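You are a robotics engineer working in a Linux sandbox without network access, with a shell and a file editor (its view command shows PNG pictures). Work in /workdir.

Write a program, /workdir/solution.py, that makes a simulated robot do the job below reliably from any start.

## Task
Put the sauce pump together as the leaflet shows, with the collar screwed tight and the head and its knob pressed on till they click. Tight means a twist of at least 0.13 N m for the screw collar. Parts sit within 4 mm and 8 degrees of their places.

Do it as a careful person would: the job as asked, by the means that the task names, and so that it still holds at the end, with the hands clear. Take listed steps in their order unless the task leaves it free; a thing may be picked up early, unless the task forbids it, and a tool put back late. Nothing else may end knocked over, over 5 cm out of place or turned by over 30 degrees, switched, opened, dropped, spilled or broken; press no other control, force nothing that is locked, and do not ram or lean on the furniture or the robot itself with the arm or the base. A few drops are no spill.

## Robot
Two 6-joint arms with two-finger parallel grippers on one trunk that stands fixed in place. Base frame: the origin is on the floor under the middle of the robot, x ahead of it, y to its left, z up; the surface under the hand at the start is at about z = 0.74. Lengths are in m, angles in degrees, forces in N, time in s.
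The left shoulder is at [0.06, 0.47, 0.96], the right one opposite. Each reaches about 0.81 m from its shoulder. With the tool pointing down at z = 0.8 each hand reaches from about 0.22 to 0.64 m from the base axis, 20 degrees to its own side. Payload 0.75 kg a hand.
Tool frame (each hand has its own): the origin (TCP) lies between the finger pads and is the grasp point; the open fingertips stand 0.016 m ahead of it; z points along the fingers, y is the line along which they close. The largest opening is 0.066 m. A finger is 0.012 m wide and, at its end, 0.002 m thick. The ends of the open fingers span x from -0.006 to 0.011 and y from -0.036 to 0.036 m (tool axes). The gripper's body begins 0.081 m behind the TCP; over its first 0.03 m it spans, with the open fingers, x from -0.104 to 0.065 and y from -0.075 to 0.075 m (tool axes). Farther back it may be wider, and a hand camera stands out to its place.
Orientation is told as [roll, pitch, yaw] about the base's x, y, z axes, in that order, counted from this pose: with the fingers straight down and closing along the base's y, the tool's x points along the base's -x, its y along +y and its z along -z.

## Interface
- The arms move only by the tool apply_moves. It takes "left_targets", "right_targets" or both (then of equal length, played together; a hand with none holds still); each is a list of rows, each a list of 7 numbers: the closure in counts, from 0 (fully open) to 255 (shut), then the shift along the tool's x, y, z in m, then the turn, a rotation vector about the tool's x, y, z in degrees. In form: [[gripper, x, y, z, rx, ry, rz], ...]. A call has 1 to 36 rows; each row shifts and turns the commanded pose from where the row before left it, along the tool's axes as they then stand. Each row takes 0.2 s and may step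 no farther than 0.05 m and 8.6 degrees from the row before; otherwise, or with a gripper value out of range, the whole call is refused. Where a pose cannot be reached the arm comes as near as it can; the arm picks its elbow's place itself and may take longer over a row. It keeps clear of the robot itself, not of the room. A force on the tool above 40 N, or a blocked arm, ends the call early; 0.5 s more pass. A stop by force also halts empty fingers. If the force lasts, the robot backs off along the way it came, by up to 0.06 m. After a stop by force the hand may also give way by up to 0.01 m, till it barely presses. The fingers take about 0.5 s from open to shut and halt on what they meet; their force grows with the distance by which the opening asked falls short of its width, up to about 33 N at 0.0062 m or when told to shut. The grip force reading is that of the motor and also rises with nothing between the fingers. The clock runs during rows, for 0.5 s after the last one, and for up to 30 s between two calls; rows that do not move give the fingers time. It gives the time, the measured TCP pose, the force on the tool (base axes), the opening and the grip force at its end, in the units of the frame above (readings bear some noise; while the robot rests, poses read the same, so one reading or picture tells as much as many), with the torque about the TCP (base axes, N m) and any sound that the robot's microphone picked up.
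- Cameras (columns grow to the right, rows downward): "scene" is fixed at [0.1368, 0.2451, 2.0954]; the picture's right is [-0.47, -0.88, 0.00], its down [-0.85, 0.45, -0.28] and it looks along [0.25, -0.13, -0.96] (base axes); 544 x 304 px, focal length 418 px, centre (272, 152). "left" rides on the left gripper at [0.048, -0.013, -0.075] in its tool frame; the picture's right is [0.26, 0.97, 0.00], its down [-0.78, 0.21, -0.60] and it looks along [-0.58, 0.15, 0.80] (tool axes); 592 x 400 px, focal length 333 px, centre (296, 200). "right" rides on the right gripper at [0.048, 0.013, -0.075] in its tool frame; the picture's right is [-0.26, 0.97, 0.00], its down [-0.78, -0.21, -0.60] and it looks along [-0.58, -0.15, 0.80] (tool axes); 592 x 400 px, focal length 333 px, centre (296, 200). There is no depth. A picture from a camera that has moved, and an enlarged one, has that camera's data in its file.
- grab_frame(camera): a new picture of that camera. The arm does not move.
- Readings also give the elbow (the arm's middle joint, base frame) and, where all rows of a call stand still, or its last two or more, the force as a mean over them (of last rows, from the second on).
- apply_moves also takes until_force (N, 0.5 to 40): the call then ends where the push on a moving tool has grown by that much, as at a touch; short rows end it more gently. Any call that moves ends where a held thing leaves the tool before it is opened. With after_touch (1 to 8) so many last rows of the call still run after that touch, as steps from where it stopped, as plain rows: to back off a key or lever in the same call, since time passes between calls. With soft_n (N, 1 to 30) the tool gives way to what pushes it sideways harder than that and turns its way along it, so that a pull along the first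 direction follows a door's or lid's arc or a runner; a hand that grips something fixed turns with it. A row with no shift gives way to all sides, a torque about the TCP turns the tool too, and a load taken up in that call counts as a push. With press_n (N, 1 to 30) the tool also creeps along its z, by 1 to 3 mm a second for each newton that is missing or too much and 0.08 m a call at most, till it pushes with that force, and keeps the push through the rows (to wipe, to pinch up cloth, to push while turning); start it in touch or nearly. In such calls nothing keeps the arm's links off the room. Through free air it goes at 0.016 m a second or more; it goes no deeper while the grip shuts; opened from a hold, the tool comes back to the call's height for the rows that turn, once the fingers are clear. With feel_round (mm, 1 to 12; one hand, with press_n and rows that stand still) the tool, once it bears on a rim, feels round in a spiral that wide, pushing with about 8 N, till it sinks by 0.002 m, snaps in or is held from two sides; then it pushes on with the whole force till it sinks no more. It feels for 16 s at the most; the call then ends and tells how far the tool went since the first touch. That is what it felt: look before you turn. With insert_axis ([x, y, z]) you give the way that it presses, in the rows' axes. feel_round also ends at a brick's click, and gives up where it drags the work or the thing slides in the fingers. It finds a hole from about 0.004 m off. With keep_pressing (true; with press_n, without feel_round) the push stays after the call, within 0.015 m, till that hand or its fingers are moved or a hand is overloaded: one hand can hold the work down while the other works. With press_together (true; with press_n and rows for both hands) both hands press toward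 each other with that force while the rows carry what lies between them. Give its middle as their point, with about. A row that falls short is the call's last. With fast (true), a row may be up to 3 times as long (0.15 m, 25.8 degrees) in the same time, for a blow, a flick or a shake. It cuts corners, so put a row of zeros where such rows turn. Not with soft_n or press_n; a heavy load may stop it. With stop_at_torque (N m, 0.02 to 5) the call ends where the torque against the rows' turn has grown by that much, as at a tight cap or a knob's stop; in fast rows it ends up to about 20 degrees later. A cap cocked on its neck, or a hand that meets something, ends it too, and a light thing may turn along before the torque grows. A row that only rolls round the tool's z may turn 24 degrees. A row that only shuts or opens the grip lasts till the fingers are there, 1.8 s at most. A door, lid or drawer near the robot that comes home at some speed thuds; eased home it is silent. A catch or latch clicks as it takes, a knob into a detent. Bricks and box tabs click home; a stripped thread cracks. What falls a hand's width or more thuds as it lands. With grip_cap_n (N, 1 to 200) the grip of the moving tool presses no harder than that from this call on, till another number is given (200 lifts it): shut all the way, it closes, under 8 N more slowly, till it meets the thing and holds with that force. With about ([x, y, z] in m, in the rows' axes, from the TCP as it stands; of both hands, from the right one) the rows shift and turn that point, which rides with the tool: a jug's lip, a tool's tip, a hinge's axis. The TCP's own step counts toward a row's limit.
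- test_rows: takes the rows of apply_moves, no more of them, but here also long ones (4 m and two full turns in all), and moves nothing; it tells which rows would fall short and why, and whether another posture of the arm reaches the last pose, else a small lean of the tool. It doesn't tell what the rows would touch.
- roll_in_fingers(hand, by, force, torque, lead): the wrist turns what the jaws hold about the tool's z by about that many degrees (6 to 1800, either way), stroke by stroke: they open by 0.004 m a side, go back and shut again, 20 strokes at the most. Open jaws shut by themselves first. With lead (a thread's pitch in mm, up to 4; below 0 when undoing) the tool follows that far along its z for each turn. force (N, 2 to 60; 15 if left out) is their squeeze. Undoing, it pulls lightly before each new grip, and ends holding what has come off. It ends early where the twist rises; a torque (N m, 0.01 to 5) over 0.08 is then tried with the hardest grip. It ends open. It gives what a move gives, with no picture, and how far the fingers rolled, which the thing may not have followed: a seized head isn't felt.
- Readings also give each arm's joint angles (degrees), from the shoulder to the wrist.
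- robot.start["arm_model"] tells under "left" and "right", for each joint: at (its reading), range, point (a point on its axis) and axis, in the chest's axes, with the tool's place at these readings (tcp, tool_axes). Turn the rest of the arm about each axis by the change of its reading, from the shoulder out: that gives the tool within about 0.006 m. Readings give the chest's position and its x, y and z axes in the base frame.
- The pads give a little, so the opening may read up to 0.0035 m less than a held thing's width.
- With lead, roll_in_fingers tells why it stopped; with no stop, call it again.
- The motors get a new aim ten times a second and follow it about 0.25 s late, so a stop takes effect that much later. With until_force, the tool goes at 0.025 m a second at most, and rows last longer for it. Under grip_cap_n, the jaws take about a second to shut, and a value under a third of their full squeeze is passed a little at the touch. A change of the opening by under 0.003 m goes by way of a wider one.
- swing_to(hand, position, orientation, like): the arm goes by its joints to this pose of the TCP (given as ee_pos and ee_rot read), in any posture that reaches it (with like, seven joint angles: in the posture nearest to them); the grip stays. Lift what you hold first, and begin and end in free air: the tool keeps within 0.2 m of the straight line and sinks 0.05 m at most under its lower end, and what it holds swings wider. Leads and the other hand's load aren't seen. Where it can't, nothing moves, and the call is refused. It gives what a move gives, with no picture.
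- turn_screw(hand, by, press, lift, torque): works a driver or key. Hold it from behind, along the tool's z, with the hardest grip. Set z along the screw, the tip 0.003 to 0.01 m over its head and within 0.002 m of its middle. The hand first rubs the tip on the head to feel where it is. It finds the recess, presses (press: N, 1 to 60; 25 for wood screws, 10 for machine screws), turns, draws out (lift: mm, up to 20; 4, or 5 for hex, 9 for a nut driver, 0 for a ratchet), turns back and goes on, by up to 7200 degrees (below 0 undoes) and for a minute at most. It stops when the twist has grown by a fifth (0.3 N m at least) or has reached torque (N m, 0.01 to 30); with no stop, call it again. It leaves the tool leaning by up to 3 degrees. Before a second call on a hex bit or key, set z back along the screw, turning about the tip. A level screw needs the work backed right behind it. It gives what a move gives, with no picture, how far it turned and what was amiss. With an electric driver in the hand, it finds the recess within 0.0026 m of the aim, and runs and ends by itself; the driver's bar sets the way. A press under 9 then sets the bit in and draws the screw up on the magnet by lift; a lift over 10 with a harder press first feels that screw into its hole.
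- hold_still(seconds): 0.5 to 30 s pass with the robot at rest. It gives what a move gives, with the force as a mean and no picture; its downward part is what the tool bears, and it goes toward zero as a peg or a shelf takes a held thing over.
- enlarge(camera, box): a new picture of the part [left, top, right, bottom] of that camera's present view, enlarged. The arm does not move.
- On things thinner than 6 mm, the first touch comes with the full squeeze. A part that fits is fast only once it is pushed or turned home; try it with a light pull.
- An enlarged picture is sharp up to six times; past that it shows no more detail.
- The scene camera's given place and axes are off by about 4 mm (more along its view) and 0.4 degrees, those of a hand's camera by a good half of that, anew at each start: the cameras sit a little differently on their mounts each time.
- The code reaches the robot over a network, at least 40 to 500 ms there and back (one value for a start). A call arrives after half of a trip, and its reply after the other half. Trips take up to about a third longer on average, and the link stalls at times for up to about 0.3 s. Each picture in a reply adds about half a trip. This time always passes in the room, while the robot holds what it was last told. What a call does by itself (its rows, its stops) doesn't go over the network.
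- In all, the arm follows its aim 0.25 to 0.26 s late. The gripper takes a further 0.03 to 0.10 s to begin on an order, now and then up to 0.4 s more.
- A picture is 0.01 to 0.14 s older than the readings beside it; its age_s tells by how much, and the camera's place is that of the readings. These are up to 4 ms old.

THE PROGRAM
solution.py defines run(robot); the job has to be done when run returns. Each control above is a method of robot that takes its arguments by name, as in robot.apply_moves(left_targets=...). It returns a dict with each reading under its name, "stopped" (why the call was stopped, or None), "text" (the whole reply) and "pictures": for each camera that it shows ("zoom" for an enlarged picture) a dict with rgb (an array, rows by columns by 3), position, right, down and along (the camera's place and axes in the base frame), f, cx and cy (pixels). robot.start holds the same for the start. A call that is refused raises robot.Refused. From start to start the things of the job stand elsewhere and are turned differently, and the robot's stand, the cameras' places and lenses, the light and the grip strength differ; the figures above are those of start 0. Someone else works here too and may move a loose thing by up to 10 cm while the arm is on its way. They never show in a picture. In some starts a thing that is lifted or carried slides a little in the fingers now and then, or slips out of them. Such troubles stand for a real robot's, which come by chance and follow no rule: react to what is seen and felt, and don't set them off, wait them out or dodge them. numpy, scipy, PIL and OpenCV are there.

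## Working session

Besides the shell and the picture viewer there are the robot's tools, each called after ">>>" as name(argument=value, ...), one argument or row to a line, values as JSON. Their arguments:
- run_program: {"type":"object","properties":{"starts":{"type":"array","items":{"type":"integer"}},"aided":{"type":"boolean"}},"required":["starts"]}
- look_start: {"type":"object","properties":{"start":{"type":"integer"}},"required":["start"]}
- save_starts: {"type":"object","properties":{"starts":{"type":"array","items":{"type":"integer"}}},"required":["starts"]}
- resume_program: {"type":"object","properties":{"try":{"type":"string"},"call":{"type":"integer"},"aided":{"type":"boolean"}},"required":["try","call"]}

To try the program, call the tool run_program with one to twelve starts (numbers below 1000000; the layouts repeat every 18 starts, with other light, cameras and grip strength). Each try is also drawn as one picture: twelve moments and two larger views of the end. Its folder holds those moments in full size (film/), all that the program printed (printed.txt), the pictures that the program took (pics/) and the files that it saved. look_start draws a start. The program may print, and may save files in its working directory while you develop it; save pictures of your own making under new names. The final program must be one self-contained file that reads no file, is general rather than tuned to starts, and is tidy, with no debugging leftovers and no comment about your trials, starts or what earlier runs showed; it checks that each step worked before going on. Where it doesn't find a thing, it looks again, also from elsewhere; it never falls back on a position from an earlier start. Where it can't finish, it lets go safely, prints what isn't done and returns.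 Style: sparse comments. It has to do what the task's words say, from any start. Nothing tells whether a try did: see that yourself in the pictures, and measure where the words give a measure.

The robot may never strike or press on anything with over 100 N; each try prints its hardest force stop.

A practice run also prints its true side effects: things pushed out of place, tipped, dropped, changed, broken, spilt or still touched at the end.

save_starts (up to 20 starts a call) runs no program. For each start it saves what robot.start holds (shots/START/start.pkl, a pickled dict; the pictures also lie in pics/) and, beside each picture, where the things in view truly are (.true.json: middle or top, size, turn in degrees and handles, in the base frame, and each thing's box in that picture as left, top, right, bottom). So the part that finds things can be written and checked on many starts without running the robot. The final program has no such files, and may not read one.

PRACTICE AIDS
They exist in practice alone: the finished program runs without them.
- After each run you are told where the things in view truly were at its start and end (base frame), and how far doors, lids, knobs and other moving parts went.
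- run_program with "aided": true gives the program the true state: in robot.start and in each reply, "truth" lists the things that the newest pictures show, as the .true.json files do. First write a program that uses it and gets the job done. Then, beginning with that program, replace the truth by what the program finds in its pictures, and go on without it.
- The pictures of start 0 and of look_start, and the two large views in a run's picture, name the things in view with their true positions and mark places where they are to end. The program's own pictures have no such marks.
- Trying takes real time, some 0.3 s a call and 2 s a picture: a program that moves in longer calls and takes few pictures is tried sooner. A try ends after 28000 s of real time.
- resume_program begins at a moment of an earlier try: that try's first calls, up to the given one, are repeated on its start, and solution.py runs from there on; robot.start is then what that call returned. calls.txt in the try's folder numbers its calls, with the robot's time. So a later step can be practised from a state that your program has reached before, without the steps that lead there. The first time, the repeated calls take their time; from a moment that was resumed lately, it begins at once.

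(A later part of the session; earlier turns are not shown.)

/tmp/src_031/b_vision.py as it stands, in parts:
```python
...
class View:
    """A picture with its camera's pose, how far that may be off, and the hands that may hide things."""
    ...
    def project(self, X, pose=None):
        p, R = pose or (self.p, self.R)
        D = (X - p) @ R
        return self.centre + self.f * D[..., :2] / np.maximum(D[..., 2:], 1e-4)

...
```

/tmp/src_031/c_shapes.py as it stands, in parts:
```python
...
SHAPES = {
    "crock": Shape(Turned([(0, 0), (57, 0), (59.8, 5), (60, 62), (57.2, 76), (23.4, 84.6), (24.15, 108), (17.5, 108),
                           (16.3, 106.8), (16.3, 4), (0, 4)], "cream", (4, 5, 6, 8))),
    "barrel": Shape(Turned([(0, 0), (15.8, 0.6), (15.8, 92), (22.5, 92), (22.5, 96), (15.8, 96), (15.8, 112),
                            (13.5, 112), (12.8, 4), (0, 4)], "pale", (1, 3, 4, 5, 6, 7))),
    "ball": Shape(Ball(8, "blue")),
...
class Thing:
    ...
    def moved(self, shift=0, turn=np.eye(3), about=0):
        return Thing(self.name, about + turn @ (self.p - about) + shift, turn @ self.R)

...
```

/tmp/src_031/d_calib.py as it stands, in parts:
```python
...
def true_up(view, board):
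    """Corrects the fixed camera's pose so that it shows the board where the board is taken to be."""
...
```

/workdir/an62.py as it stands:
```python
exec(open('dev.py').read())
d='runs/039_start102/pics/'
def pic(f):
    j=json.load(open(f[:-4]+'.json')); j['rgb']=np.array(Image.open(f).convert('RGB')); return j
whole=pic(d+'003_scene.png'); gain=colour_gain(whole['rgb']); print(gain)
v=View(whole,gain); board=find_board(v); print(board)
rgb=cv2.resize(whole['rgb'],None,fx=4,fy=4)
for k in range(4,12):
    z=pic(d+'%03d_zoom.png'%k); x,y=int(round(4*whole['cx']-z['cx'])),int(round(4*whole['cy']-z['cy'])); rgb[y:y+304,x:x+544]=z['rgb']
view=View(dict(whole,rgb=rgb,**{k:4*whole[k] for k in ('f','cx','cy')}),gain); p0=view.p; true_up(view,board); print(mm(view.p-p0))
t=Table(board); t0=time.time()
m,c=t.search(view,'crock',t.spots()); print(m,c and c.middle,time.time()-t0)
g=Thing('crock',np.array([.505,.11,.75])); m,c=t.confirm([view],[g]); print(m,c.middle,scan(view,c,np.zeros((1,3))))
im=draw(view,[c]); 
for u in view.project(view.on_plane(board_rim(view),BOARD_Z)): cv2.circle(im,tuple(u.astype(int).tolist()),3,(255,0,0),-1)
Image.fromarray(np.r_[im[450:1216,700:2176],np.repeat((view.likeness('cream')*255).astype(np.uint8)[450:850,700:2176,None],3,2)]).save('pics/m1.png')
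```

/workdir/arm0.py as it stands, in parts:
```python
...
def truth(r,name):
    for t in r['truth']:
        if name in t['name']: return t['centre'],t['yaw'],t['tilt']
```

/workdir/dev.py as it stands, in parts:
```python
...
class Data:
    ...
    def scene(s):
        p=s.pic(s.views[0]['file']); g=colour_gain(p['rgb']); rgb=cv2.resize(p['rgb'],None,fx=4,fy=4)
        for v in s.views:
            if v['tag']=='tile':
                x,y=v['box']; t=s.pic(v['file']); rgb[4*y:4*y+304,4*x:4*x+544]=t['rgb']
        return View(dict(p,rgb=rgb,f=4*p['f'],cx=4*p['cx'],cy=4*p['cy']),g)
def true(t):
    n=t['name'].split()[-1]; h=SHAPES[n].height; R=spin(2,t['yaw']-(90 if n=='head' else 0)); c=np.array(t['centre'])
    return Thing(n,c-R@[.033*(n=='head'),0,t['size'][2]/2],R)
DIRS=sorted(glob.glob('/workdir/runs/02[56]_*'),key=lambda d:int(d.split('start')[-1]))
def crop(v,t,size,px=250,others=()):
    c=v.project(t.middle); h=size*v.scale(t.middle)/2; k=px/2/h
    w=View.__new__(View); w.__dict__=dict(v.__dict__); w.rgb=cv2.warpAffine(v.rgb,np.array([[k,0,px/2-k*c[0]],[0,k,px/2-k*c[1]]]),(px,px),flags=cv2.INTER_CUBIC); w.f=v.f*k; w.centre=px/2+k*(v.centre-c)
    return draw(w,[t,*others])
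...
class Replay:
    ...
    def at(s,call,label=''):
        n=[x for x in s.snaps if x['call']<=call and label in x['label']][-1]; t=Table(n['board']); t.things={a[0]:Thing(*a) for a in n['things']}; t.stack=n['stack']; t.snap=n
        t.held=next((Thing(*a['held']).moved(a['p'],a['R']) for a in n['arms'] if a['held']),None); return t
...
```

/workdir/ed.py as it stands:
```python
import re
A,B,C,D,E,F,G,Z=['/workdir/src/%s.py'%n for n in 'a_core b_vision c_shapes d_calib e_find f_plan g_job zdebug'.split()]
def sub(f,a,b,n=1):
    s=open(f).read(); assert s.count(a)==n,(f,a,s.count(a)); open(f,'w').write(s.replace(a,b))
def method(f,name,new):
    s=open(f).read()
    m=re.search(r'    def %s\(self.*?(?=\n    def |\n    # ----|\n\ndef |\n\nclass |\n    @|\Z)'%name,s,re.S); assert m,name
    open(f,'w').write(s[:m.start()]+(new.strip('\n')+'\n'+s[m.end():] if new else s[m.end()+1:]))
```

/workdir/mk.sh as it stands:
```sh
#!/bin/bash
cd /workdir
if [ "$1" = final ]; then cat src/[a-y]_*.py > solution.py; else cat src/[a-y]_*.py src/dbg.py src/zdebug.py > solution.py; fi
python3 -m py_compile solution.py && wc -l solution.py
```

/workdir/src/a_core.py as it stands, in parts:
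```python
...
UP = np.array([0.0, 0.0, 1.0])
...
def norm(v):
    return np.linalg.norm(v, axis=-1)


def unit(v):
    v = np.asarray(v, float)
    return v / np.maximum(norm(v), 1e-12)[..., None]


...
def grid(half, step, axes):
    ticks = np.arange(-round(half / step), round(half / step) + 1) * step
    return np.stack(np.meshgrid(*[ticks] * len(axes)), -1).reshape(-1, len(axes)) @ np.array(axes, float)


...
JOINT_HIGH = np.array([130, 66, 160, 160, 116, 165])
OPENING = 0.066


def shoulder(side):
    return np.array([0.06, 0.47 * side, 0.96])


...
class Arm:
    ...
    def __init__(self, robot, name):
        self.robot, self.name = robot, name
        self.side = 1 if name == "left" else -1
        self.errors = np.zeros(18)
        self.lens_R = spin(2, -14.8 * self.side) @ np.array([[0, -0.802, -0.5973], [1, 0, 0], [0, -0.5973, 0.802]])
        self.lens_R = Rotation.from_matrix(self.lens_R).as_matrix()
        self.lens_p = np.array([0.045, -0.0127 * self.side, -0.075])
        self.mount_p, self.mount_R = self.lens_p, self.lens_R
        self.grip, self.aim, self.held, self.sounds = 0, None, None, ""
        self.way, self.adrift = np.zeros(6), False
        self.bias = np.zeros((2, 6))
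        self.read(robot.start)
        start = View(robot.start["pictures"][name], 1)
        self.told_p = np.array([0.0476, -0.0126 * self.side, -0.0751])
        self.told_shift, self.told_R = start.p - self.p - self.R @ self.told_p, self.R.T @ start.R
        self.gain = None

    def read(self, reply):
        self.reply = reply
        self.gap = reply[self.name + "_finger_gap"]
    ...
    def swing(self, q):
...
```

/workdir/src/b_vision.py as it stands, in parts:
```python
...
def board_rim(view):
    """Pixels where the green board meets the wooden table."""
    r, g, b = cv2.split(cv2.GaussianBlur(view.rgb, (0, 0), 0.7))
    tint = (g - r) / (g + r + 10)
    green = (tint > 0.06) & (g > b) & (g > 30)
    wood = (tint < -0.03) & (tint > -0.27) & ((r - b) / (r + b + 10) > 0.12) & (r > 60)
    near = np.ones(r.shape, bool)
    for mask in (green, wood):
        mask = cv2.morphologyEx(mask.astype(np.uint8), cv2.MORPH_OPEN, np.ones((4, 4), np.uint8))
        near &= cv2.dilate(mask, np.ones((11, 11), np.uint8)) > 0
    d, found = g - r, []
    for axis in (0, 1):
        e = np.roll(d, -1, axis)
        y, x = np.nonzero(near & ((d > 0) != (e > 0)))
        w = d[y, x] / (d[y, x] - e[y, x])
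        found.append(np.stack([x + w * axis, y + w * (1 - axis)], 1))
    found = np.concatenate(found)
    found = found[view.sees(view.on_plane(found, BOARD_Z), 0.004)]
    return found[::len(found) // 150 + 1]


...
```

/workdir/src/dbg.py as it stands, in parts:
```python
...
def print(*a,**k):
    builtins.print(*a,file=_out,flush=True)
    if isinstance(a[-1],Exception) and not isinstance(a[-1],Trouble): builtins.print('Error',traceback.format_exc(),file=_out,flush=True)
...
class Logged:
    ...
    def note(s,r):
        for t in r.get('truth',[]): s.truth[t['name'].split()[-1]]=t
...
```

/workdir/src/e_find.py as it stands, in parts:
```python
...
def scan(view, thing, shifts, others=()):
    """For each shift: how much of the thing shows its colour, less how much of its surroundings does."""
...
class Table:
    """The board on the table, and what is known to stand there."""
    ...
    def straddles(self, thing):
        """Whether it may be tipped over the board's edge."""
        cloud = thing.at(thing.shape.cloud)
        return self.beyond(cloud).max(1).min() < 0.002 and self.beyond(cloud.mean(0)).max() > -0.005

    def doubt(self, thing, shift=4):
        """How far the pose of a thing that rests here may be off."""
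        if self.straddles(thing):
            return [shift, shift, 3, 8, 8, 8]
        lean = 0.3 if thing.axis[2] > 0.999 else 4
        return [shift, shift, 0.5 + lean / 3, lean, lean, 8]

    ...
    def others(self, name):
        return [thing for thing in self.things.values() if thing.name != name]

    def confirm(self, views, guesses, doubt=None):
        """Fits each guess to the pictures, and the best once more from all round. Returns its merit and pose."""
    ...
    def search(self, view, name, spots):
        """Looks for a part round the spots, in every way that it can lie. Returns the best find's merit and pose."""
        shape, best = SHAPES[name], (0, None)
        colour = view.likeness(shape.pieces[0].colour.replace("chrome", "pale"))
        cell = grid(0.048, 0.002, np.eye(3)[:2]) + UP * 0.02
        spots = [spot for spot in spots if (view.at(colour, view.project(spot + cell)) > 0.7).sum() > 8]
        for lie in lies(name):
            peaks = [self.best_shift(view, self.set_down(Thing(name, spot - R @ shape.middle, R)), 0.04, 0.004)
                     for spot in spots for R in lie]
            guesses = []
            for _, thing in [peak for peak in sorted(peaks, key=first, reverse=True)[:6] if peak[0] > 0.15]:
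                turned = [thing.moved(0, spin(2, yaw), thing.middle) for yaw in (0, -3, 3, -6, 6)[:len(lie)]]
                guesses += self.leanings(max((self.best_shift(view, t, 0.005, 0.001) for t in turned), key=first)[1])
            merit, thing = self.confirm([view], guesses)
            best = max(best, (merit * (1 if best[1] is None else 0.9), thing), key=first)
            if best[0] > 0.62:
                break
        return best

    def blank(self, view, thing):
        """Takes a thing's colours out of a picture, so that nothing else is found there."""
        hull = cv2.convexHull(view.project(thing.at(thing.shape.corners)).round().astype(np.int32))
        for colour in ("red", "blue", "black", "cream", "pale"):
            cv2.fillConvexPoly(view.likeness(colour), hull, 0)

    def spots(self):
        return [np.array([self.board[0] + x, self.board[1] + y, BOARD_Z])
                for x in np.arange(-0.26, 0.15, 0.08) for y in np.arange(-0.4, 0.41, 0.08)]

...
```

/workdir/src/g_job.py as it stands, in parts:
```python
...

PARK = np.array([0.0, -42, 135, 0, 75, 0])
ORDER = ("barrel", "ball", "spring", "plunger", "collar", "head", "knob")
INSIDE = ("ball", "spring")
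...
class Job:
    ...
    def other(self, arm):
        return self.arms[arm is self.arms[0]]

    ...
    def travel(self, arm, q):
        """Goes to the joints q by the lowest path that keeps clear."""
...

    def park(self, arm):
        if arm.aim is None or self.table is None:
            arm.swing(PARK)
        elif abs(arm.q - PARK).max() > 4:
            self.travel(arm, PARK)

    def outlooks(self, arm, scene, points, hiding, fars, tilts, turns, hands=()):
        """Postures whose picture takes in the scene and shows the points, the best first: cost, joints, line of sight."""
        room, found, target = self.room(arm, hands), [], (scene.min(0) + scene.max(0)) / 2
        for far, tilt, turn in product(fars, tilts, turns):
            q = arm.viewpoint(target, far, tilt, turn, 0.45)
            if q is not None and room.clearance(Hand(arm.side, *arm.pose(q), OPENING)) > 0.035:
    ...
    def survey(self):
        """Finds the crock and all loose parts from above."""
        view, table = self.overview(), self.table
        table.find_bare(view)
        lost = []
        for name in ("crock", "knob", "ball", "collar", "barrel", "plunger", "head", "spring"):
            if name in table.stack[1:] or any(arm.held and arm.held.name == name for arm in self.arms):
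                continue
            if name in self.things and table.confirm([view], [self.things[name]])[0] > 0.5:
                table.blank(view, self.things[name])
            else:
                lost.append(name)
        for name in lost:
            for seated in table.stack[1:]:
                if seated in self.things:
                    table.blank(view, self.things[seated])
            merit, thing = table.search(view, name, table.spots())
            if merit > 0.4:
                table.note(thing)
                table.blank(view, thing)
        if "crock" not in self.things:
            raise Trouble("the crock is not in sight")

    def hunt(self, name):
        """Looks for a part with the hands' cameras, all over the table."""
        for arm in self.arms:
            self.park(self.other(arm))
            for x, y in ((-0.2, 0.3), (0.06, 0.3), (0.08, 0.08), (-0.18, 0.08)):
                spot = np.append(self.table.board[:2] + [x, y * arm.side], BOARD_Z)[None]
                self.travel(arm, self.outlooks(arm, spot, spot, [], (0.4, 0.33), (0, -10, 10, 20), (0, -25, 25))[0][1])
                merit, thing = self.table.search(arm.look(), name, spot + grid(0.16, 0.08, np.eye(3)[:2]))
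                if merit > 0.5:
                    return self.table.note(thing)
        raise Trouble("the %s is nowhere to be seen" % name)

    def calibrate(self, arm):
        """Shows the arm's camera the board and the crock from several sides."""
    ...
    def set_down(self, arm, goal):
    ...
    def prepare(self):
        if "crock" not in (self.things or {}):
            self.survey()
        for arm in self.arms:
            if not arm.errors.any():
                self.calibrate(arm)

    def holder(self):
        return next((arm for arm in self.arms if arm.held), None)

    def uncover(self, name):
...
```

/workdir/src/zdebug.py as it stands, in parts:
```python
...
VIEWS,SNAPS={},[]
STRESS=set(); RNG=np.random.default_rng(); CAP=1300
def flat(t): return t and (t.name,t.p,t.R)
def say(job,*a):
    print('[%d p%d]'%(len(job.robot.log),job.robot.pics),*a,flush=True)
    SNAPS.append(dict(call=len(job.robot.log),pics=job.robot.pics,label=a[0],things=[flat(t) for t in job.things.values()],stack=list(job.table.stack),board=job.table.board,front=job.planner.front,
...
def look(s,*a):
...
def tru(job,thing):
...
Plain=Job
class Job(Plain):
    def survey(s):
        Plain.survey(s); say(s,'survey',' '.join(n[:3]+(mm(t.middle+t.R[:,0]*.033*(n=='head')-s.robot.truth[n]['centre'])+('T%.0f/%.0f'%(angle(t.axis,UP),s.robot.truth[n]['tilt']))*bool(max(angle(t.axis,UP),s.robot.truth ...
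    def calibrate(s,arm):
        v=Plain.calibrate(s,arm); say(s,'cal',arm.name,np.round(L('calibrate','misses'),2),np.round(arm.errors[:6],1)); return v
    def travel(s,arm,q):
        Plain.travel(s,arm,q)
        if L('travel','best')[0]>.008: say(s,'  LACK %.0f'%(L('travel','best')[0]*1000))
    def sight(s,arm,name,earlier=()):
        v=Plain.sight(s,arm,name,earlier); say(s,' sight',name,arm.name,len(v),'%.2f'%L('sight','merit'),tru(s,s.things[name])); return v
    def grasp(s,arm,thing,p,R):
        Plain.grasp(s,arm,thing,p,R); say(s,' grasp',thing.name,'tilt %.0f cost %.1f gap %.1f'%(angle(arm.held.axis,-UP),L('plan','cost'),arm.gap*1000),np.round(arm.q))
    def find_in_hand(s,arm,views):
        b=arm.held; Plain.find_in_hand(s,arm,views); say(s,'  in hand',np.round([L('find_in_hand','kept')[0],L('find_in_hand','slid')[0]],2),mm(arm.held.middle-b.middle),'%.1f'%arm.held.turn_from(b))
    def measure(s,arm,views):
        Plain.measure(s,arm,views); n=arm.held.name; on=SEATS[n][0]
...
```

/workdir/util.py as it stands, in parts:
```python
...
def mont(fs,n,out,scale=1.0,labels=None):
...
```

```bash
cd /workdir && python3 - <<'EOF'
from ed import *
sub(G,"PARK = np.array([0.0, -42, 135, 0, 75, 0])\n","")
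sub(A,"OPENING = 0.066\n","""OPENING = 0.066
PARK = np.array([0.0, -42, 135, 0, 75, 0])
ASIDE = np.array([95.0, 12, 75, 0, 75, 0])  # Out of sight of a fixed camera that looks over this shoulder.
""")
sub(A,"""        self.gain = None

    def read""","""        self.gain = None
        self.home = ASIDE if robot.start["pictures"]["scene"]["position"][1] * self.side > 0.45 else PARK

    def read""")
method(G,'park','''
    def park(self, arm):
        if arm.aim is None:
            arm.swing(PARK)
        if abs(arm.q - arm.home).max() < 4:
            return
        if self.table is None:
            arm.swing(arm.home)
        else:
            self.travel(arm, arm.home)
''')
sub(G,"abs(arm.q - PARK).max() > 4:\n                if not","abs(arm.q - arm.home).max() > 4:\n                if not")
sub(B,"""    near = np.ones(r.shape, bool)
""","""    near, side = np.ones(r.shape, bool), 11 + 2 * int(view.f / 150) * (view.f > 1000)
""")
sub(B,"np.ones((11, 11), np.uint8)","np.ones((side, side), np.uint8)")
s=open(Z).read()
s=s.replace("STRESS=set();","STOP=True; STRESS=set();")
s=s.replace("class Job(Plain):\n","""class Job(Plain):
    def steps(s):
        return Plain.steps(s)[:1 if STOP else None]
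    def overview(s):
        v=Plain.overview(s); s.nover=getattr(s,'nover',0)+1
        if s.nover<3: pickle.dump(dict(rgb=v.rgb.astype(np.float16),p=v.p,R=v.R,f=v.f,centre=v.centre,board=s.table.board),open('over%d.pkl'%s.nover,'wb'))
        return v
""")
open(Z,'w').write(s)
EOF
cat >> an62.py <<'EOF'
EOF
python3 an62.py; ./mk.sh
```

```text
[1.3333 1.3483 1.3671]
[0.5297 0.1097 0.1469]
(-7.4 -7.6 2.9)
0.2094179154684389 [0.5183 0.1462 0.8043] 1.7683207988739014
0.17857899523122855 [0.5047 0.1114 0.8041] [0.492]
2175 solution.py
```

```bash
cd /workdir && python3 - <<'EOF'
from ed import *
sub(E,"""            merit, thing = self.confirm([view], guesses)
            best =""","""            merit, thing = self.confirm([view], guesses)
            sight = unit(thing.middle - view.p) if thing else -UP
            if sight[2] > -0.8:  # A slanting view leaves the distance in doubt.
                step = (0.001 + shape.size / 40) * sight * [1, 1, 0] / sight[2]
                merit, thing = self.confirm([view], [self.set_down(thing.moved(k * step)) for k in range(-4, 5)])
            best =""")
EOF
cat >> an62.py <<'EOF'
print({n:round(s.size,3) for n,s in SHAPES.items()})
t=Table(board)
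for n in ("crock", "knob", "ball", "collar", "barrel", "plunger", "head", "spring"):
    t0=time.time(); m,c=t.search(view,n,t.spots()); print(n,'%.2f'%m,c and c.middle,'%.1fs'%(time.time()-t0))
    if m>.4: t.note(c); t.blank(view,c)
EOF
python3 an62.py; ./mk.sh
```

```text
[1.3333 1.3483 1.3671]
[0.5297 0.1097 0.1469]
(-7.4 -7.6 2.9)
0.6425510999417348 [0.4999 0.1123 0.8045] 2.9500503540039062
0.17857899523122855 [0.5047 0.1114 0.8041] [0.492]
{'crock': np.float64(0.079), 'barrel': np.float64(0.058), 'ball': np.float64(0.008), 'spring': np.float64(0.032), 'plunger': np.float64(0.051), 'collar': np.float64(0.036), 'head': np.float64(0.08), 'knob': np.float64(0.022)}
crock 0.64 [0.4999 0.1123 0.8045] 2.7s
knob 0.20 [0.5751 0.0578 0.7689] 4.0s
ball 0.00 None 0.1s
collar 0.64 [ 0.5595 -0.0623  0.7707] 2.8s
barrel 0.35 [0.6928 0.0556 0.806 ] 16.0s
plunger 0.79 [0.5294 0.3536 0.7998] 1.8s
head 0.81 [ 0.4453 -0.2163  0.7683] 16.0s
spring 0.60 [ 0.3378 -0.0114  0.7701] 6.5s
2179 solution.py
```

```bash
cd /workdir && python3 - <<'EOF'
from ed import *
sub(E,"cell = grid(0.048, 0.002, np.eye(3)[:2]) + UP * 0.02\n","cell = grid(0.048, 0.002, np.eye(3)[:2]) + UP * np.array([0, 0.02, 0.6 * shape.height])[:, None, None]\n")
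sub(E,"view.project(spot + cell)) > 0.7).sum() > 8]","view.project(spot + cell)) > 0.7).sum(1).max() > 8]")
sub(G,"""                self.calibrate(arm)
""","""                self.calibrate(arm)
        for name in ORDER:
            if name not in self.things:
                self.hunt(name)
""")
s=open(Z).read()
s=s.replace("    def overview(s):","""    def hunt(s,name):
        try: Plain.hunt(s,name)
        finally: say(s,'HUNT',name,name in s.things and tru(s,s.things[name]))
    def overview(s):""")
open(Z,'w').write(s)
EOF
python3 an62.py | tail -8; ./mk.sh
```

```text
crock 0.64 [0.4999 0.1123 0.8045] 3.1s
knob 0.20 [0.5751 0.0578 0.7689] 4.1s
ball 0.77 [0.3397 0.2486 0.7475] 0.4s
collar 0.64 [ 0.5595 -0.0623  0.7707] 2.6s
barrel 0.35 [0.6928 0.0556 0.806 ] 25.7s
plunger 0.79 [0.5294 0.3536 0.7998] 2.1s
head 0.81 [ 0.4453 -0.2163  0.7683] 19.0s
spring 0.60 [ 0.3378 -0.0114  0.7701] 8.0s
2185 solution.py
```

>>> run_program(
  starts=[102,296,321,232,300,335,238,281,239,213],
  aided=true,
)

```text
start 102: the program ran to its end; ended at 169 s after 59 calls; force stops 0; side effects: none; picture: runs/048_start102/film.png
truly, at the start (base frame, m): pump barrel middle [0.343, 0.118, 0.796], turned -9.0 degrees; valve ball middle [0.347, 0.246, 0.748], turned -23.0 degrees; pump spring middle [0.345, -0.011, 0.77], turned -125.0 degrees; pump plunger middle [0.535, 0.35, 0.8], turned -90.0 degrees; screw collar middle [0.564, -0.062, 0.771], turned -96.0 degrees; pump head middle [0.442, -0.246, 0.768], turned -17.0 degrees; push knob middle [0.611, 0.084, 0.76], turned 149.0 degrees; sauce crock middle [0.505, 0.11, 0.804], turned -90.0 degrees; green prep board middle [0.535, 0.11, 0.749], turned -90.0 degrees; brown drumette middle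 [0.47, -0.338, 0.758], turned -176.0 degrees
truly, at the end (base frame, m): pump barrel middle [0.343, 0.118, 0.796], turned -9.0 degrees; valve ball middle [0.347, 0.246, 0.748], turned -23.0 degrees; pump spring middle [0.345, -0.011, 0.77], turned -125.0 degrees; pump plunger middle [0.535, 0.35, 0.8], turned -90.0 degrees; screw collar middle [0.564, -0.062, 0.771], turned -96.0 degrees; pump head middle [0.442, -0.246, 0.768], turned -17.0 degrees; push knob middle [0.611, 0.084, 0.76], turned 149.0 degrees

start 296: the program ran to its end; ended at 143 s after 51 calls; force stops 0; side effects: none; picture: runs/048_start296/film.png
truly, at the start (base frame, m): pump barrel middle [0.396, -0.131, 0.806], turned 160.0 degrees; valve ball middle [0.534, 0.286, 0.758], turned 123.0 degrees; pump spring middle [0.383, -0.055, 0.78], turned -33.0 degrees; pump plunger middle [0.535, 0.25, 0.8], turned -90.0 degrees; screw collar middle [0.344, 0.021, 0.761], turned -169.0 degrees; pump head middle [0.499, -0.317, 0.768], turned 93.0 degrees; push knob middle [0.606, -0.042, 0.76], turned 75.0 degrees; sauce crock middle [0.505, 0.01, 0.804], turned -90.0 degrees; green prep board middle [0.535, 0.01, 0.749], turned -90.0 degrees; brown drumette middle [0.47, -0.438, 0.758], turned -176.0 degrees
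truly, at the end (base frame, m): pump barrel middle [0.396, -0.131, 0.806], turned 160.0 degrees; valve ball middle [0.534, 0.286, 0.758], turned 123.0 degrees; pump spring middle [0.383, -0.055, 0.78], turned -33.0 degrees; pump plunger middle [0.535, 0.25, 0.8], turned -90.0 degrees; screw collar middle [0.344, 0.021, 0.761], turned -169.0 degrees; pump head middle [0.499, -0.317, 0.768], turned 93.0 degrees; push knob middle [0.606, -0.042, 0.76], turned 75.0 degrees

start 321: the program ran to its end; ended at 168 s after 53 calls; force stops 0; side effects: none; picture: runs/048_start321/film.png
truly, at the start (base frame, m): pump barrel middle [0.337, 0.149, 0.796], turned -31.0 degrees; valve ball middle [0.443, 0.146, 0.758], turned 30.0 degrees; pump spring middle [0.49, 0.162, 0.78], turned -105.0 degrees; pump plunger middle [0.535, 0.25, 0.8], turned -90.0 degrees; screw collar middle [0.565, -0.262, 0.771], turned 83.0 degrees; pump head middle [0.391, -0.24, 0.761], turned 76.0 degrees; push knob middle [0.479, -0.333, 0.76], turned -124.0 degrees; sauce crock middle [0.505, 0.01, 0.804], turned -90.0 degrees; green prep board middle [0.535, 0.01, 0.749], turned -90.0 degrees; brown drumette middle [0.47, -0.438, 0.758], turned -176.0 degrees
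truly, at the end (base frame, m): pump barrel middle [0.337, 0.149, 0.796], turned -31.0 degrees; valve ball middle [0.443, 0.146, 0.758], turned 30.0 degrees; pump spring middle [0.49, 0.162, 0.78], turned -105.0 degrees; pump plunger middle [0.535, 0.25, 0.8], turned -90.0 degrees; screw collar middle [0.565, -0.262, 0.771], turned 83.0 degrees; pump head middle [0.391, -0.24, 0.761], turned 76.0 degrees; push knob middle [0.479, -0.333, 0.76], turned -124.0 degrees

start 232: the program ran to its end; ended at 89 s after 40 calls; force stops 0; side effects: none; picture: runs/048_start232/film.png
truly, at the start (base frame, m): pump barrel middle [0.493, 0.32, 0.806], turned -122.0 degrees; valve ball middle [0.388, 0.069, 0.758], turned -24.0 degrees; pump spring middle [0.476, 0.202, 0.78], turned -16.0 degrees; pump plunger middle [0.535, 0.25, 0.8], turned -90.0 degrees; screw collar middle [0.546, -0.158, 0.771], turned -14.0 degrees; pump head middle [0.403, -0.008, 0.768], turned -165.0 degrees; push knob middle [0.482, -0.246, 0.76], turned 86.0 degrees; sauce crock middle [0.505, 0.01, 0.804], turned -90.0 degrees; green prep board middle [0.535, 0.01, 0.749], turned -90.0 degrees; brown drumette middle [0.47, -0.438, 0.758], turned -176.0 degrees
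truly, at the end (base frame, m): pump barrel middle [0.493, 0.32, 0.806], turned -122.0 degrees; pump spring middle [0.476, 0.202, 0.78], turned -16.0 degrees; pump plunger middle [0.535, 0.25, 0.8], turned -90.0 degrees; screw collar middle [0.546, -0.158, 0.771], turned -14.0 degrees; pump head middle [0.403, -0.008, 0.768], turned -165.0 degrees; push knob middle [0.482, -0.246, 0.76], turned 86.0 degrees

start 300: the program ran to its end; ended at 107 s after 50 calls; force stops 0; side effects: none; picture: runs/048_start300/film.png
truly, at the start (base frame, m): pump barrel middle [0.343, 0.118, 0.796], turned -9.0 degrees; valve ball middle [0.347, 0.246, 0.748], turned -23.0 degrees; pump spring middle [0.345, -0.011, 0.77], turned -125.0 degrees; pump plunger middle [0.535, 0.35, 0.8], turned -90.0 degrees; screw collar middle [0.564, -0.062, 0.771], turned -96.0 degrees; pump head middle [0.442, -0.246, 0.768], turned -17.0 degrees; push knob middle [0.611, 0.084, 0.76], turned 149.0 degrees; sauce crock middle [0.505, 0.11, 0.804], turned -90.0 degrees; brown drumette middle [0.47, -0.338, 0.758], turned -176.0 degrees; green prep board middle [0.535, 0.11, 0.749], turned -90.0 degrees; yellow drumette middle [0.47, -0.399, 0.759], turned -2.0 degrees; oblong dish middle [0.47, -0.4, 0.746], turned 180.0 degrees
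truly, at the end (base frame, m): pump barrel middle [0.343, 0.118, 0.796], turned -9.0 degrees; valve ball middle [0.347, 0.246, 0.748], turned -23.0 degrees; pump spring middle [0.345, -0.011, 0.77], turned -125.0 degrees; pump plunger middle [0.535, 0.35, 0.8], turned -90.0 degrees; screw collar middle [0.564, -0.062, 0.771], turned -96.0 degrees; pump head middle [0.442, -0.246, 0.768], turned -17.0 degrees; push knob middle [0.611, 0.084, 0.76], turned 149.0 degrees

start 335: the program ran to its end; ended at 96 s after 41 calls; force stops 0; side effects: none; picture: runs/048_start335/film.png
truly, at the start (base frame, m): pump barrel middle [0.611, 0.293, 0.806], turned -165.0 degrees; valve ball middle [0.557, 0.193, 0.758], turned -50.0 degrees; pump spring middle [0.346, 0.195, 0.77], turned -95.0 degrees; pump plunger middle [0.535, 0.25, 0.8], turned -90.0 degrees; screw collar middle [0.567, -0.241, 0.771], turned -22.0 degrees; pump head middle [0.414, -0.115, 0.768], turned -161.0 degrees; push knob middle [0.402, 0.039, 0.76], turned 18.0 degrees; sauce crock middle [0.505, 0.01, 0.804], turned -90.0 degrees; green prep board middle [0.535, 0.01, 0.749], turned -90.0 degrees; brown drumette middle [0.47, -0.438, 0.758], turned -176.0 degrees
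truly, at the end (base frame, m): pump barrel middle [0.611, 0.293, 0.806], turned -165.0 degrees; valve ball middle [0.557, 0.193, 0.758], turned -50.0 degrees; pump spring middle [0.346, 0.195, 0.77], turned -95.0 degrees; pump plunger middle [0.535, 0.25, 0.8], turned -90.0 degrees; screw collar middle [0.567, -0.241, 0.771], turned -22.0 degrees; pump head middle [0.414, -0.115, 0.768], turned -161.0 degrees; push knob middle [0.402, 0.039, 0.76], turned 18.0 degrees

start 238: the program ran to its end; ended at 96 s after 44 calls; force stops 0; side effects: none; picture: runs/048_start238/film.png
truly, at the start (base frame, m): pump barrel middle [0.515, 0.283, 0.806], turned 50.0 degrees; valve ball middle [0.42, 0.13, 0.758], turned 9.0 degrees; pump spring middle [0.335, 0.234, 0.77], turned -116.0 degrees; pump plunger middle [0.535, 0.35, 0.8], turned -90.0 degrees; screw collar middle [0.415, -0.011, 0.771], turned 47.0 degrees; pump head middle [0.341, -0.103, 0.758], turned -7.0 degrees; push knob middle [0.409, -0.149, 0.76], turned 142.0 degrees; sauce crock middle [0.505, 0.11, 0.804], turned -90.0 degrees; green prep board middle [0.535, 0.11, 0.749], turned -90.0 degrees
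truly, at the end (base frame, m): pump barrel middle [0.515, 0.283, 0.806], turned 50.0 degrees; valve ball middle [0.42, 0.13, 0.758], turned 9.0 degrees; pump spring middle [0.335, 0.234, 0.77], turned -116.0 degrees; pump plunger middle [0.535, 0.35, 0.8], turned -90.0 degrees; screw collar middle [0.415, -0.011, 0.771], turned 47.0 degrees; pump head middle [0.341, -0.103, 0.758], turned -7.0 degrees; push knob middle [0.409, -0.149, 0.76], turned 142.0 degrees

start 281: the program ran to its end; ended at 92 s after 40 calls; force stops 0; side effects: none; picture: runs/048_start281/film.png
truly, at the start (base frame, m): pump barrel middle [0.611, 0.293, 0.806], turned -165.0 degrees; valve ball middle [0.557, 0.193, 0.758], turned -50.0 degrees; pump spring middle [0.346, 0.195, 0.77], turned -95.0 degrees; pump plunger middle [0.535, 0.25, 0.8], turned -90.0 degrees; screw collar middle [0.567, -0.241, 0.771], turned -22.0 degrees; pump head middle [0.414, -0.116, 0.768], turned -161.0 degrees; push knob middle [0.402, 0.039, 0.76], turned 18.0 degrees; sauce crock middle [0.505, 0.01, 0.804], turned -90.0 degrees; green prep board middle [0.535, 0.01, 0.749], turned -90.0 degrees
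truly, at the end (base frame, m): pump barrel middle [0.611, 0.293, 0.806], turned -165.0 degrees; valve ball middle [0.557, 0.193, 0.758], turned -50.0 degrees; pump spring middle [0.346, 0.195, 0.77], turned -95.0 degrees; pump plunger middle [0.535, 0.25, 0.8], turned -90.0 degrees; screw collar middle [0.567, -0.241, 0.771], turned -22.0 degrees; pump head middle [0.414, -0.116, 0.768], turned -161.0 degrees; push knob middle [0.402, 0.039, 0.76], turned 18.0 degrees

start 239: the program ran to its end; ended at 92 s after 40 calls; force stops 0; side effects: none; picture: runs/048_start239/film.png
truly, at the start (base frame, m): pump barrel middle [0.411, 0.307, 0.806], turned 78.0 degrees; valve ball middle [0.376, 0.215, 0.758], turned 99.0 degrees; pump spring middle [0.466, -0.105, 0.78], turned 87.0 degrees; pump plunger middle [0.535, 0.25, 0.8], turned -90.0 degrees; screw collar middle [0.378, 0.007, 0.771], turned 119.0 degrees; pump head middle [0.411, -0.307, 0.768], turned 15.0 degrees; push knob middle [0.505, -0.319, 0.76], turned -109.0 degrees; sauce crock middle [0.505, 0.01, 0.804], turned -90.0 degrees; green prep board middle [0.535, 0.01, 0.749], turned -90.0 degrees; brown drumette middle [0.47, -0.438, 0.758], turned -176.0 degrees; yellow drumette middle [0.47, -0.499, 0.759], turned -2.0 degrees; oblong dish middle [0.47, -0.5, 0.746], turned 180.0 degrees
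truly, at the end (base frame, m): pump barrel middle [0.411, 0.307, 0.806], turned 78.0 degrees; valve ball middle [0.376, 0.215, 0.758], turned 99.0 degrees; pump spring middle [0.466, -0.105, 0.78], turned 87.0 degrees; pump plunger middle [0.535, 0.25, 0.8], turned -90.0 degrees; screw collar middle [0.378, 0.007, 0.771], turned 119.0 degrees; pump head middle [0.411, -0.307, 0.768], turned 15.0 degrees; push knob middle [0.505, -0.319, 0.76], turned -109.0 degrees

start 213: the program ran to its end; ended at 140 s after 54 calls; force stops 0; side effects: none; picture: runs/048_start213/film.png
truly, at the start (base frame, m): pump barrel middle [0.337, 0.149, 0.796], turned -31.0 degrees; valve ball middle [0.443, 0.146, 0.758], turned 30.0 degrees; pump spring middle [0.49, 0.162, 0.78], turned -105.0 degrees; pump plunger middle [0.535, 0.25, 0.8], turned -90.0 degrees; screw collar middle [0.565, -0.262, 0.771], turned 83.0 degrees; pump head middle [0.392, -0.24, 0.761], turned 76.0 degrees; push knob middle [0.479, -0.333, 0.76], turned -124.0 degrees; sauce crock middle [0.505, 0.01, 0.804], turned -90.0 degrees; green prep board middle [0.535, 0.01, 0.749], turned -90.0 degrees; brown drumette middle [0.47, -0.438, 0.758], turned -176.0 degrees; yellow drumette middle [0.47, -0.499, 0.759], turned -2.0 degrees; oblong dish middle [0.47, -0.5, 0.746], turned -180.0 degrees
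truly, at the end (base frame, m): pump barrel middle [0.337, 0.149, 0.796], turned -31.0 degrees; valve ball middle [0.443, 0.146, 0.758], turned 30.0 degrees; pump spring middle [0.49, 0.162, 0.78], turned -105.0 degrees; pump plunger middle [0.535, 0.25, 0.8], turned -90.0 degrees; screw collar middle [0.565, -0.262, 0.771], turned 83.0 degrees; pump head middle [0.392, -0.24, 0.761], turned 76.0 degrees; push knob middle [0.479, -0.333, 0.76], turned -124.0 degrees
```

```bash
cd /workdir && for d in runs/048_*; do echo == $d; grep -v "^END" $d/dbg.txt | cut -c1-230; done
```

```text
== runs/048_start102
[12 p9] survey cro(-6.7 -0.7 1.4) kno(-3.4 2.5 -0.3) bal(-7.9 0.7 -0.4) col(-4.4 -0.5 -0.4) plu(-5.7 4.3 -0.4) hea(-5.7 -2.5 0.1)
[26 p16] cal left [0.26 0.18] [-0.8  0.1 -0.2  2.2  0.5 -0.9]
[41 p23] cal right [0.28 0.37] [-1.2  0.3  0.2  4.9 -0.1 -3.2]
[50 p27] HUNT barrel err(-6.3 -1.0 0.3) tilt 0/0
[58 p31] HUNT spring err(13.9 78.6 11.0) tilt 26/0
== runs/048_start213
[15 p12] survey cro(-3.5 9.9 0.2) kno(-1.0 9.1 0.1) bal(-4.5 9.3 -0.1) col(-1.6 9.6 -0.2) plu(-4.2 10.8 -0.3) hea(-3.5 8.7 0.1) spr(-4.4 9.7 0.0)
[29 p19] cal left [0.22 0.28] [-0.1  0.1  0.2 -0.7  0.4  2.7]
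[44 p26] cal right [0.2  0.34] [ 0.2  0.1 -0.1 -0.1 -0.8 -2.9]
[53 p30] HUNT barrel err(-4.2 8.3 0.2) tilt 0/0
== runs/048_start232
[10 p7] survey cro(6.3 11.1 -0.3) kno(5.4 11.2 0.1) bal(6.2 11.2 -0.1) col(5.5 10.4 -0.4) bar(7.6 12.6 -0.2) plu(7.5 12.6 -0.4) hea(6.5 11.0 -0.1) spr(6.9 11.3 0.1)
[24 p14] cal left [0.26 0.35] [ 0.1 -0.2  0.  -0.   1.9  0.1]
[39 p21] cal right [0.3  0.35] [-1.  -0.1 -0.7  1.9 -0.9 -0.5]
== runs/048_start238
[11 p8] survey cro(-2.6 -0.7 0.4) kno(-2.9 -1.0 0.0) bal(-3.0 -0.2 -0.3) col(-3.1 -1.0 -0.3) bar(-1.9 1.3 -0.1) hea(-3.5 -1.0 0.0) spr(-3.2 -0.2 0.0)
[25 p15] cal left [0.18 0.49] [ 1.5 -0.   0.3 -4.3 -0.4  2.2]
[40 p22] cal right [0.26 0.41] [-0.7  0.1  0.   2.4 -0.4  0.8]
[43 p23] HUNT plunger err(-1.6 -1.1 -0.1) tilt 0/0
== runs/048_start239
[10 p7] survey cro(2.3 3.7 0.1) kno(1.7 3.3 0.1) bal(2.9 5.0 -1.3)T28/0 col(2.2 4.5 -0.5) bar(3.4 5.4 -0.1) plu(3.4 4.2 0.0) hea(-0.6 2.9 0.0) spr(1.8 3.8 0.0)
[24 p14] cal left [0.23 0.46] [ 0.   0.2 -0.3  0.4  1.8  1.2]
[39 p21] cal right [0.19 0.74] [-0.1 -0.5 -0.1 -0.6  1.6 -2.6]
== runs/048_start281
[10 p7] survey cro(5.5 -1.1 0.4) kno(5.6 0.0 0.1) bal(5.8 0.0 -0.2) col(6.0 -1.8 -0.3) bar(6.5 2.0 -0.2) plu(5.7 0.5 -0.1) hea(5.6 -1.6 -0.1) spr(4.8 -1.0 -0.0)
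[24 p14] cal left [0.25 0.31] [-0.   0.2 -0.5 -0.1 -2.5 -1.4]
[39 p21] cal right [0.23 0.19] [-0.2 -0.2 -0.1  0.5 -0.1 -1.1]
== runs/048_start296
[12 p9] survey cro(13.3 2.0 0.8) kno(14.8 3.5 0.2) bal(14.3 4.4 -0.3) col(12.5 2.5 -0.5) plu(14.1 4.7 0.0) hea(12.9 0.5 0.0) spr(13.1 3.6 -0.3)
[26 p16] cal left [0.2  0.22] [-0.6  0.1 -0.3  2.5 -1.7  1. ]
[41 p23] cal right [0.23 0.17] [ 0.3  0.   0.  -1.   1.6 -0. ]
[50 p27] HUNT barrel err(12.2 2.6 0.2) tilt 0/0
== runs/048_start300
[11 p8] survey cro(-2.6 9.0 0.5) kno(-1.6 10.0 -0.0) col(-2.4 8.5 -0.4) bar(-3.0 10.4 -0.1) plu(-2.4 10.0 0.0) hea(-3.4 8.3 0.1) spr(-3.3 8.5 0.1)
[25 p15] cal left [0.18 0.27] [-0.7  0.2 -0.3  2.3  0.7 -1. ]
[40 p22] cal right [0.24 0.35] [-1.5  0.3  0.3  5.  -0.2 -3.7]
[49 p26] HUNT ball err(-1.9 9.1 -0.4) tilt 0/0
== runs/048_start321
[14 p11] survey cro(8.7 7.1 0.2) kno(5.8 6.2 0.1) bal(9.5 7.8 -0.1) col(6.5 5.3 -0.5) plu(11.1 7.9 -0.2) hea(5.0 5.7 0.9) spr(9.7 6.7 0.2)
[28 p18] cal left [0.19 0.23] [ 0.7  0.1  0.2 -0.7  0.5  2.5]
[43 p25] cal right [0.17 0.24] [-0.5  0.2  0.1 -0.1 -1.  -2.7]
[52 p29] HUNT barrel err(9.9 7.5 0.2) tilt 0/0
== runs/048_start335
[11 p8] survey cro(4.8 -0.4 0.5) kno(4.8 1.2 0.1) bal(5.1 1.0 -0.2) col(4.7 -1.2 -0.1) bar(5.9 1.8 -0.0) plu(5.5 1.6 -0.1) hea(4.7 -1.4 -0.0) spr(4.3 0.7 0.1)
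[25 p15] cal left [0.24 0.42] [ 0.1  0.3 -0.5 -0.2 -2.4 -1.1]
[40 p22] cal right [0.2  0.16] [-0.2  0.  -0.1  0.5 -0.1 -0.9]
```

```bash
cd /workdir && cat >> dev.py <<'EOF'
def over(run,k=1):
    d=pickle.load(open('/workdir/runs/%s/over%d.pkl'%(run,k),'rb')); v=View.__new__(View)
    v.rgb=d['rgb'].astype(np.float32); v.p,v.R,v.f,v.centre,v.board=d['p'],d['R'],d['f'],d['centre'],d['board']; v.doubt,v.hands,v.colours=np.zeros(6),[],{}; return v
def truths(run):
    sn=pickle.load(open('/workdir/runs/%s/state.pkl'%run,'rb'))[1]; T=sn[-1]['truth']; s0=sn[0]; c=[a for a in s0['things'] if a[0]=='crock'][0]
    off=(c[1]-true(T['crock']).p)*[1,1,0]; return {n:true(T[n]).moved(off) for n in SHAPES if n in T}
EOF
cat > an64.py <<'EOF'
exec(open('dev.py').read())
ims=[];lab=[]
for n,names in ((102,'barrel spring'),(213,'barrel'),(296,'barrel'),(321,'barrel'),(238,'plunger'),(300,'ball barrel')):
    run='048_start%d'%n; v=over(run); T=truths(run); t=Table(v.board); t.things=dict(T)
    for name in names.split():
        m,f=t.confirm([v],[T[name]]); sc=scan(v,f,np.zeros((1,3)))[0]
        X=f.at(f.shape.cloud); px=v.at(v.rgb,v.project(X)); r,g,b=px.T; l=px.mean(1)
        print(n,name,'%.2f scan %.2f'%(m,sc),'tint',np.percentile(100*(g-r)/(l+10),[10,50,90]).round(),'cool',np.percentile(100*(b-g)/(l+10),[10,50,90]).round(),'lev',np.percentile(l,[10,50,90]).round())
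        ims.append(crop(v,f,.16)); lab.append('%d %s'%(n,name))
mont(ims,4,'pics/m1.png',labels=lab)
EOF
python3 an64.py; sed -n '/^SHAPES/,/^$/p' src/c_shapes.py
```

```text
102 barrel 0.50 scan 0.33 tint [-15.  -9.  -2.] cool [-17.  -9.  -1.] lev [ 88. 119. 167.]
102 spring 0.55 scan 0.40 tint [-17.  -9.   2.] cool [-16.  -7.  -1.] lev [ 64.  99. 142.]
213 barrel 0.49 scan 0.36 tint [-14.  -9.  -1.] cool [-16.  -8.   3.] lev [ 91. 120. 205.]
296 barrel 0.57 scan 0.38 tint [-9. -4.  1.] cool [-13.  -9.  -0.] lev [ 83. 110. 181.]
321 barrel 0.53 scan 0.39 tint [-11.  -7.   0.] cool [-15. -10.  -1.] lev [ 93. 119. 191.]
238 plunger 0.55 scan -0.16 tint [-3. -1.  1.] cool [-8. -2.  2.] lev [ 81. 142. 181.]
300 ball 0.35 scan 0.18 tint [-3. -1. 20.] cool [-3. -0. 54.] lev [111. 168. 226.]
300 barrel 0.56 scan 0.45 tint [-12.  -6.  -1.] cool [-17.  -9.  -1.] lev [ 86. 116. 185.]
SHAPES = {
    "crock": Shape(Turned([(0, 0), (57, 0), (59.8, 5), (60, 62), (57.2, 76), (23.4, 84.6), (24.15, 108), (17.5, 108),
                           (16.3, 106.8), (16.3, 4), (0, 4)], "cream", (4, 5, 6, 8))),
    "barrel": Shape(Turned([(0, 0), (15.8, 0.6), (15.8, 92), (22.5, 92), (22.5, 96), (15.8, 96), (15.8, 112),
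                            (13.5, 112), (12.8, 4), (0, 4)], "pale", (1, 3, 4, 5, 6, 7))),
    "ball": Shape(Ball(8, "blue")),
    "spring": Shape(Turned([(8.9, 0), (11.3, 0), (11.3, 60), (8.9, 60)], "pale", (0, 1, 2, 3), rough=4.4)),
    "plunger": Shape(Turned([(0, 0), (12, 0.3), (12, 17.6), (0, 17.6)], "black", (1, 2)),
                     Turned([(0, 17), (6, 17), (6, 99), (5, 100), (0, 100)], "chrome", (3,))),
    "collar": Shape(Turned([(24.5, 0), (29, 0), (29, 24.6), (21, 24.6), (21, 40.5), (19.5, 42), (6.9, 42),
                            (6.9, 37), (24.5, 21)], "black", (0, 1, 2, 3, 5, 6))),
    "head": Shape(Turned([(6, 0), (15, 0), (15, 26), (5, 26), (5, 35), (4, 36), (0, 36), (0, 17), (6, 17)],
                         "chrome", (0, 1, 2, 3, 5)),
                  Turned([(0, 0), (4.2, 0), (4.2, 55), (0, 55)], "chrome", base=(14, 0, 20.4), axis=(1, 0, 0)),
                  Turned([(0, 0), (4.2, 0), (4.2, 13), (0, 13)], "chrome", (2,), base=(69.5, 0, 21), axis=(2, 0, -3))),
    "knob": Shape(Turned([(5, 0), (20, 0), (20, 14.8), (12, 19.3), (0, 20.3), (0, 10), (5, 10)], "red", (0, 1, 2))),
}
```

View /workdir/pics/m1.png

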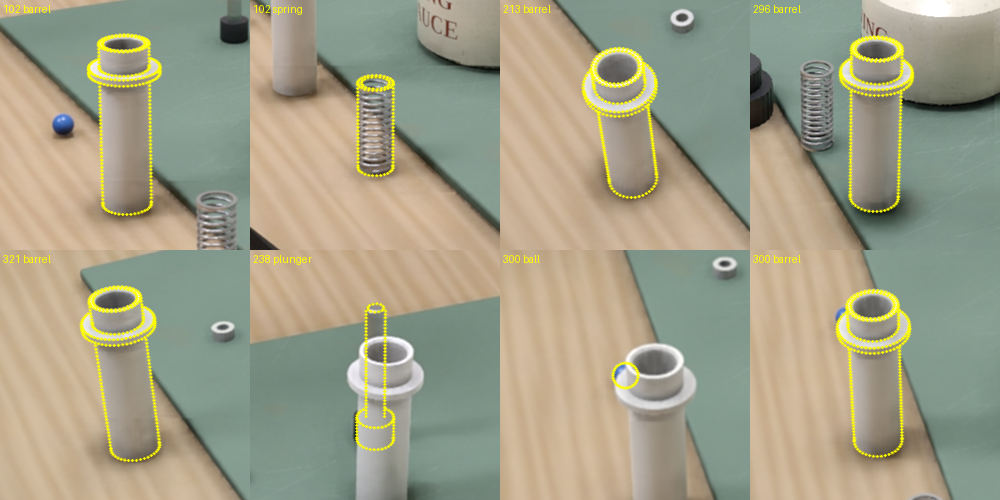

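```bash
cd /workdir && python3 - <<'EOF'
from ed import *
sub(E,"""            guesses = []
            for _, thing in [peak for peak in sorted(peaks, key=first, reverse=True)[:6] if peak[0] > 0.15]:
""","""            chosen, guesses = [], []
            for score, thing in sorted(peaks, key=first, reverse=True):
                if score > 0.12 and sum(norm(thing.middle - other.middle) < 0.04 for other in chosen) < min(len(lie) + 1, 4):
                    chosen.append(thing)
            for thing in chosen[:10]:
""")
sub(E,"        if self.straddles(thing):\n            k =","        if self.straddles(thing) and thing.name != \"ball\":\n            k =")
sub(G,"""        lost = []
""","""        lost = {}
""")
sub(G,"""            if name in self.things and table.confirm([view], [self.things[name]])[0] > 0.5:
                table.blank(view, self.things[name])
            else:
                lost.append(name)
        for name in lost:
""","""            merit = table.confirm([view], [self.things[name]])[0] if name in self.things else 0
            if merit > 0.5:
                table.blank(view, self.things[name])
            else:
                lost[name] = max(1.1 * merit, 0.4)
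        for name, bar in lost.items():
""")
sub(G,"            if merit > 0.4:\n                table.note(thing)","            if merit > bar:\n                table.note(thing)")
sub(G,"""                merit, thing = self.table.search(arm.look(), name, spot + grid(0.16, 0.08, np.eye(3)[:2]))
""","""                view = arm.look()
                for known in self.table.others(name):
                    if known.name != "spring" and known.shape.pieces[0].colour in ("pale", "chrome"):
                        self.table.blank(view, known)
                merit, thing = self.table.search(view, name, spot + grid(0.16, 0.08, np.eye(3)[:2]))
""")
EOF
cat > an65.py <<'EOF'
exec(open('dev.py').read())
cases=[('o',d.split('/')[-1]) for d in sorted(glob.glob('runs/048_*'))]+[('d',d) for d in DIRS]
for kind,run in cases[int(sys.argv[1])::2]:
    if kind=='o': v=over(run); T=truths(run); board=v.board
    else:
        D=Data(run); v=D.scene(); board=D.board; true_up(v,board); T={n:true(D.truth[n]) for n in SHAPES}
    t=Table(board); t0=time.time(); out=[]
    for n in ("crock", "knob", "ball", "collar", "barrel", "plunger", "head", "spring"):
        m,c=t.search(v,n,t.spots()); e=norm(c.middle-T[n].middle)*1000 if c else 999
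        if m>.4: t.note(c); t.blank(v,c)
        out.append('%s %.2f'%(n[:3],m)+(' MISS' if m<=.4 else ' WRONG%.0f'%e if e>7 else ''))
    print(run.split('/')[-1],' '.join(out),'%.0fs'%(time.time()-t0),flush=True)
EOF
(OMP_NUM_THREADS=1 python3 an65.py 0 > /tmp/a0 2>&1 & OMP_NUM_THREADS=1 python3 an65.py 1 > /tmp/a1 2>&1; wait); cat /tmp/a0 /tmp/a1
```

```text
048_start102 cro 0.67 kno 0.87 bal 0.76 col 0.86 bar 0.49 plu 0.79 hea 0.81 spr 0.59 75s
048_start232 cro 0.77 kno 0.73 bal 0.66 col 0.85 bar 0.74 plu 0.89 hea 0.87 spr 0.69 29s
048_start239 cro 0.81 kno 0.83 bal 0.68 col 0.80 bar 0.75 plu 0.84 hea 0.69 spr 0.72 31s
048_start296 cro 0.71 kno 0.88 bal 0.59 col 0.86 bar 0.19 MISS plu 0.82 hea 0.89 spr 0.70 55s
048_start321 cro 0.76 kno 0.81 bal 0.77 col 0.77 bar 0.53 plu 0.68 hea 0.81 spr 0.67 55s
Traceback (most recent call last):
  File "/workdir/an65.py", line 6, in <module>
    D=Data(run); v=D.scene(); board=D.board; true_up(v,board); T={n:true(D.truth[n]) for n in SHAPES}
  File "<string>", line 33, in __init__
  File "/workdir/src/a_core.py", line 137, in __init__
    self.home = ASIDE if robot.start["pictures"]["scene"]["position"][1] * self.side > 0.45 else PARK
                         ~~~~~~~~~~~~~~~~~~~~~~~^^^^^^^^^
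KeyError: 'scene'
048_start213 cro 0.71 kno 0.78 bal 0.66 col 0.81 bar 0.34 MISS plu 0.92 hea 0.88 spr 0.74 43s
048_start238 cro 0.72 kno 0.76 bal 0.84 col 0.87 bar 0.82 plu 0.39 MISS hea 0.83 spr 0.66 44s
048_start281 cro 0.78 kno 0.80 bal 0.79 col 0.80 bar 0.80 plu 0.88 hea 0.85 spr 0.58 32s
048_start300 cro 0.77 kno 0.78 bal 0.10 MISS col 0.77 bar 0.55 plu 0.82 hea 0.85 spr 0.71 47s
048_start335 cro 0.78 kno 0.79 bal 0.83 col 0.74 bar 0.89 plu 0.90 hea 0.83 spr 0.65 25s
Traceback (most recent call last):
  File "/workdir/an65.py", line 6, in <module>
    D=Data(run); v=D.scene(); board=D.board; true_up(v,board); T={n:true(D.truth[n]) for n in SHAPES}
  File "<string>", line 33, in __init__
  File "/workdir/src/a_core.py", line 137, in __init__
    self.home = ASIDE if robot.start["pictures"]["scene"]["position"][1] * self.side > 0.45 else PARK
                         ~~~~~~~~~~~~~~~~~~~~~~~^^^^^^^^^
KeyError: 'scene'
```

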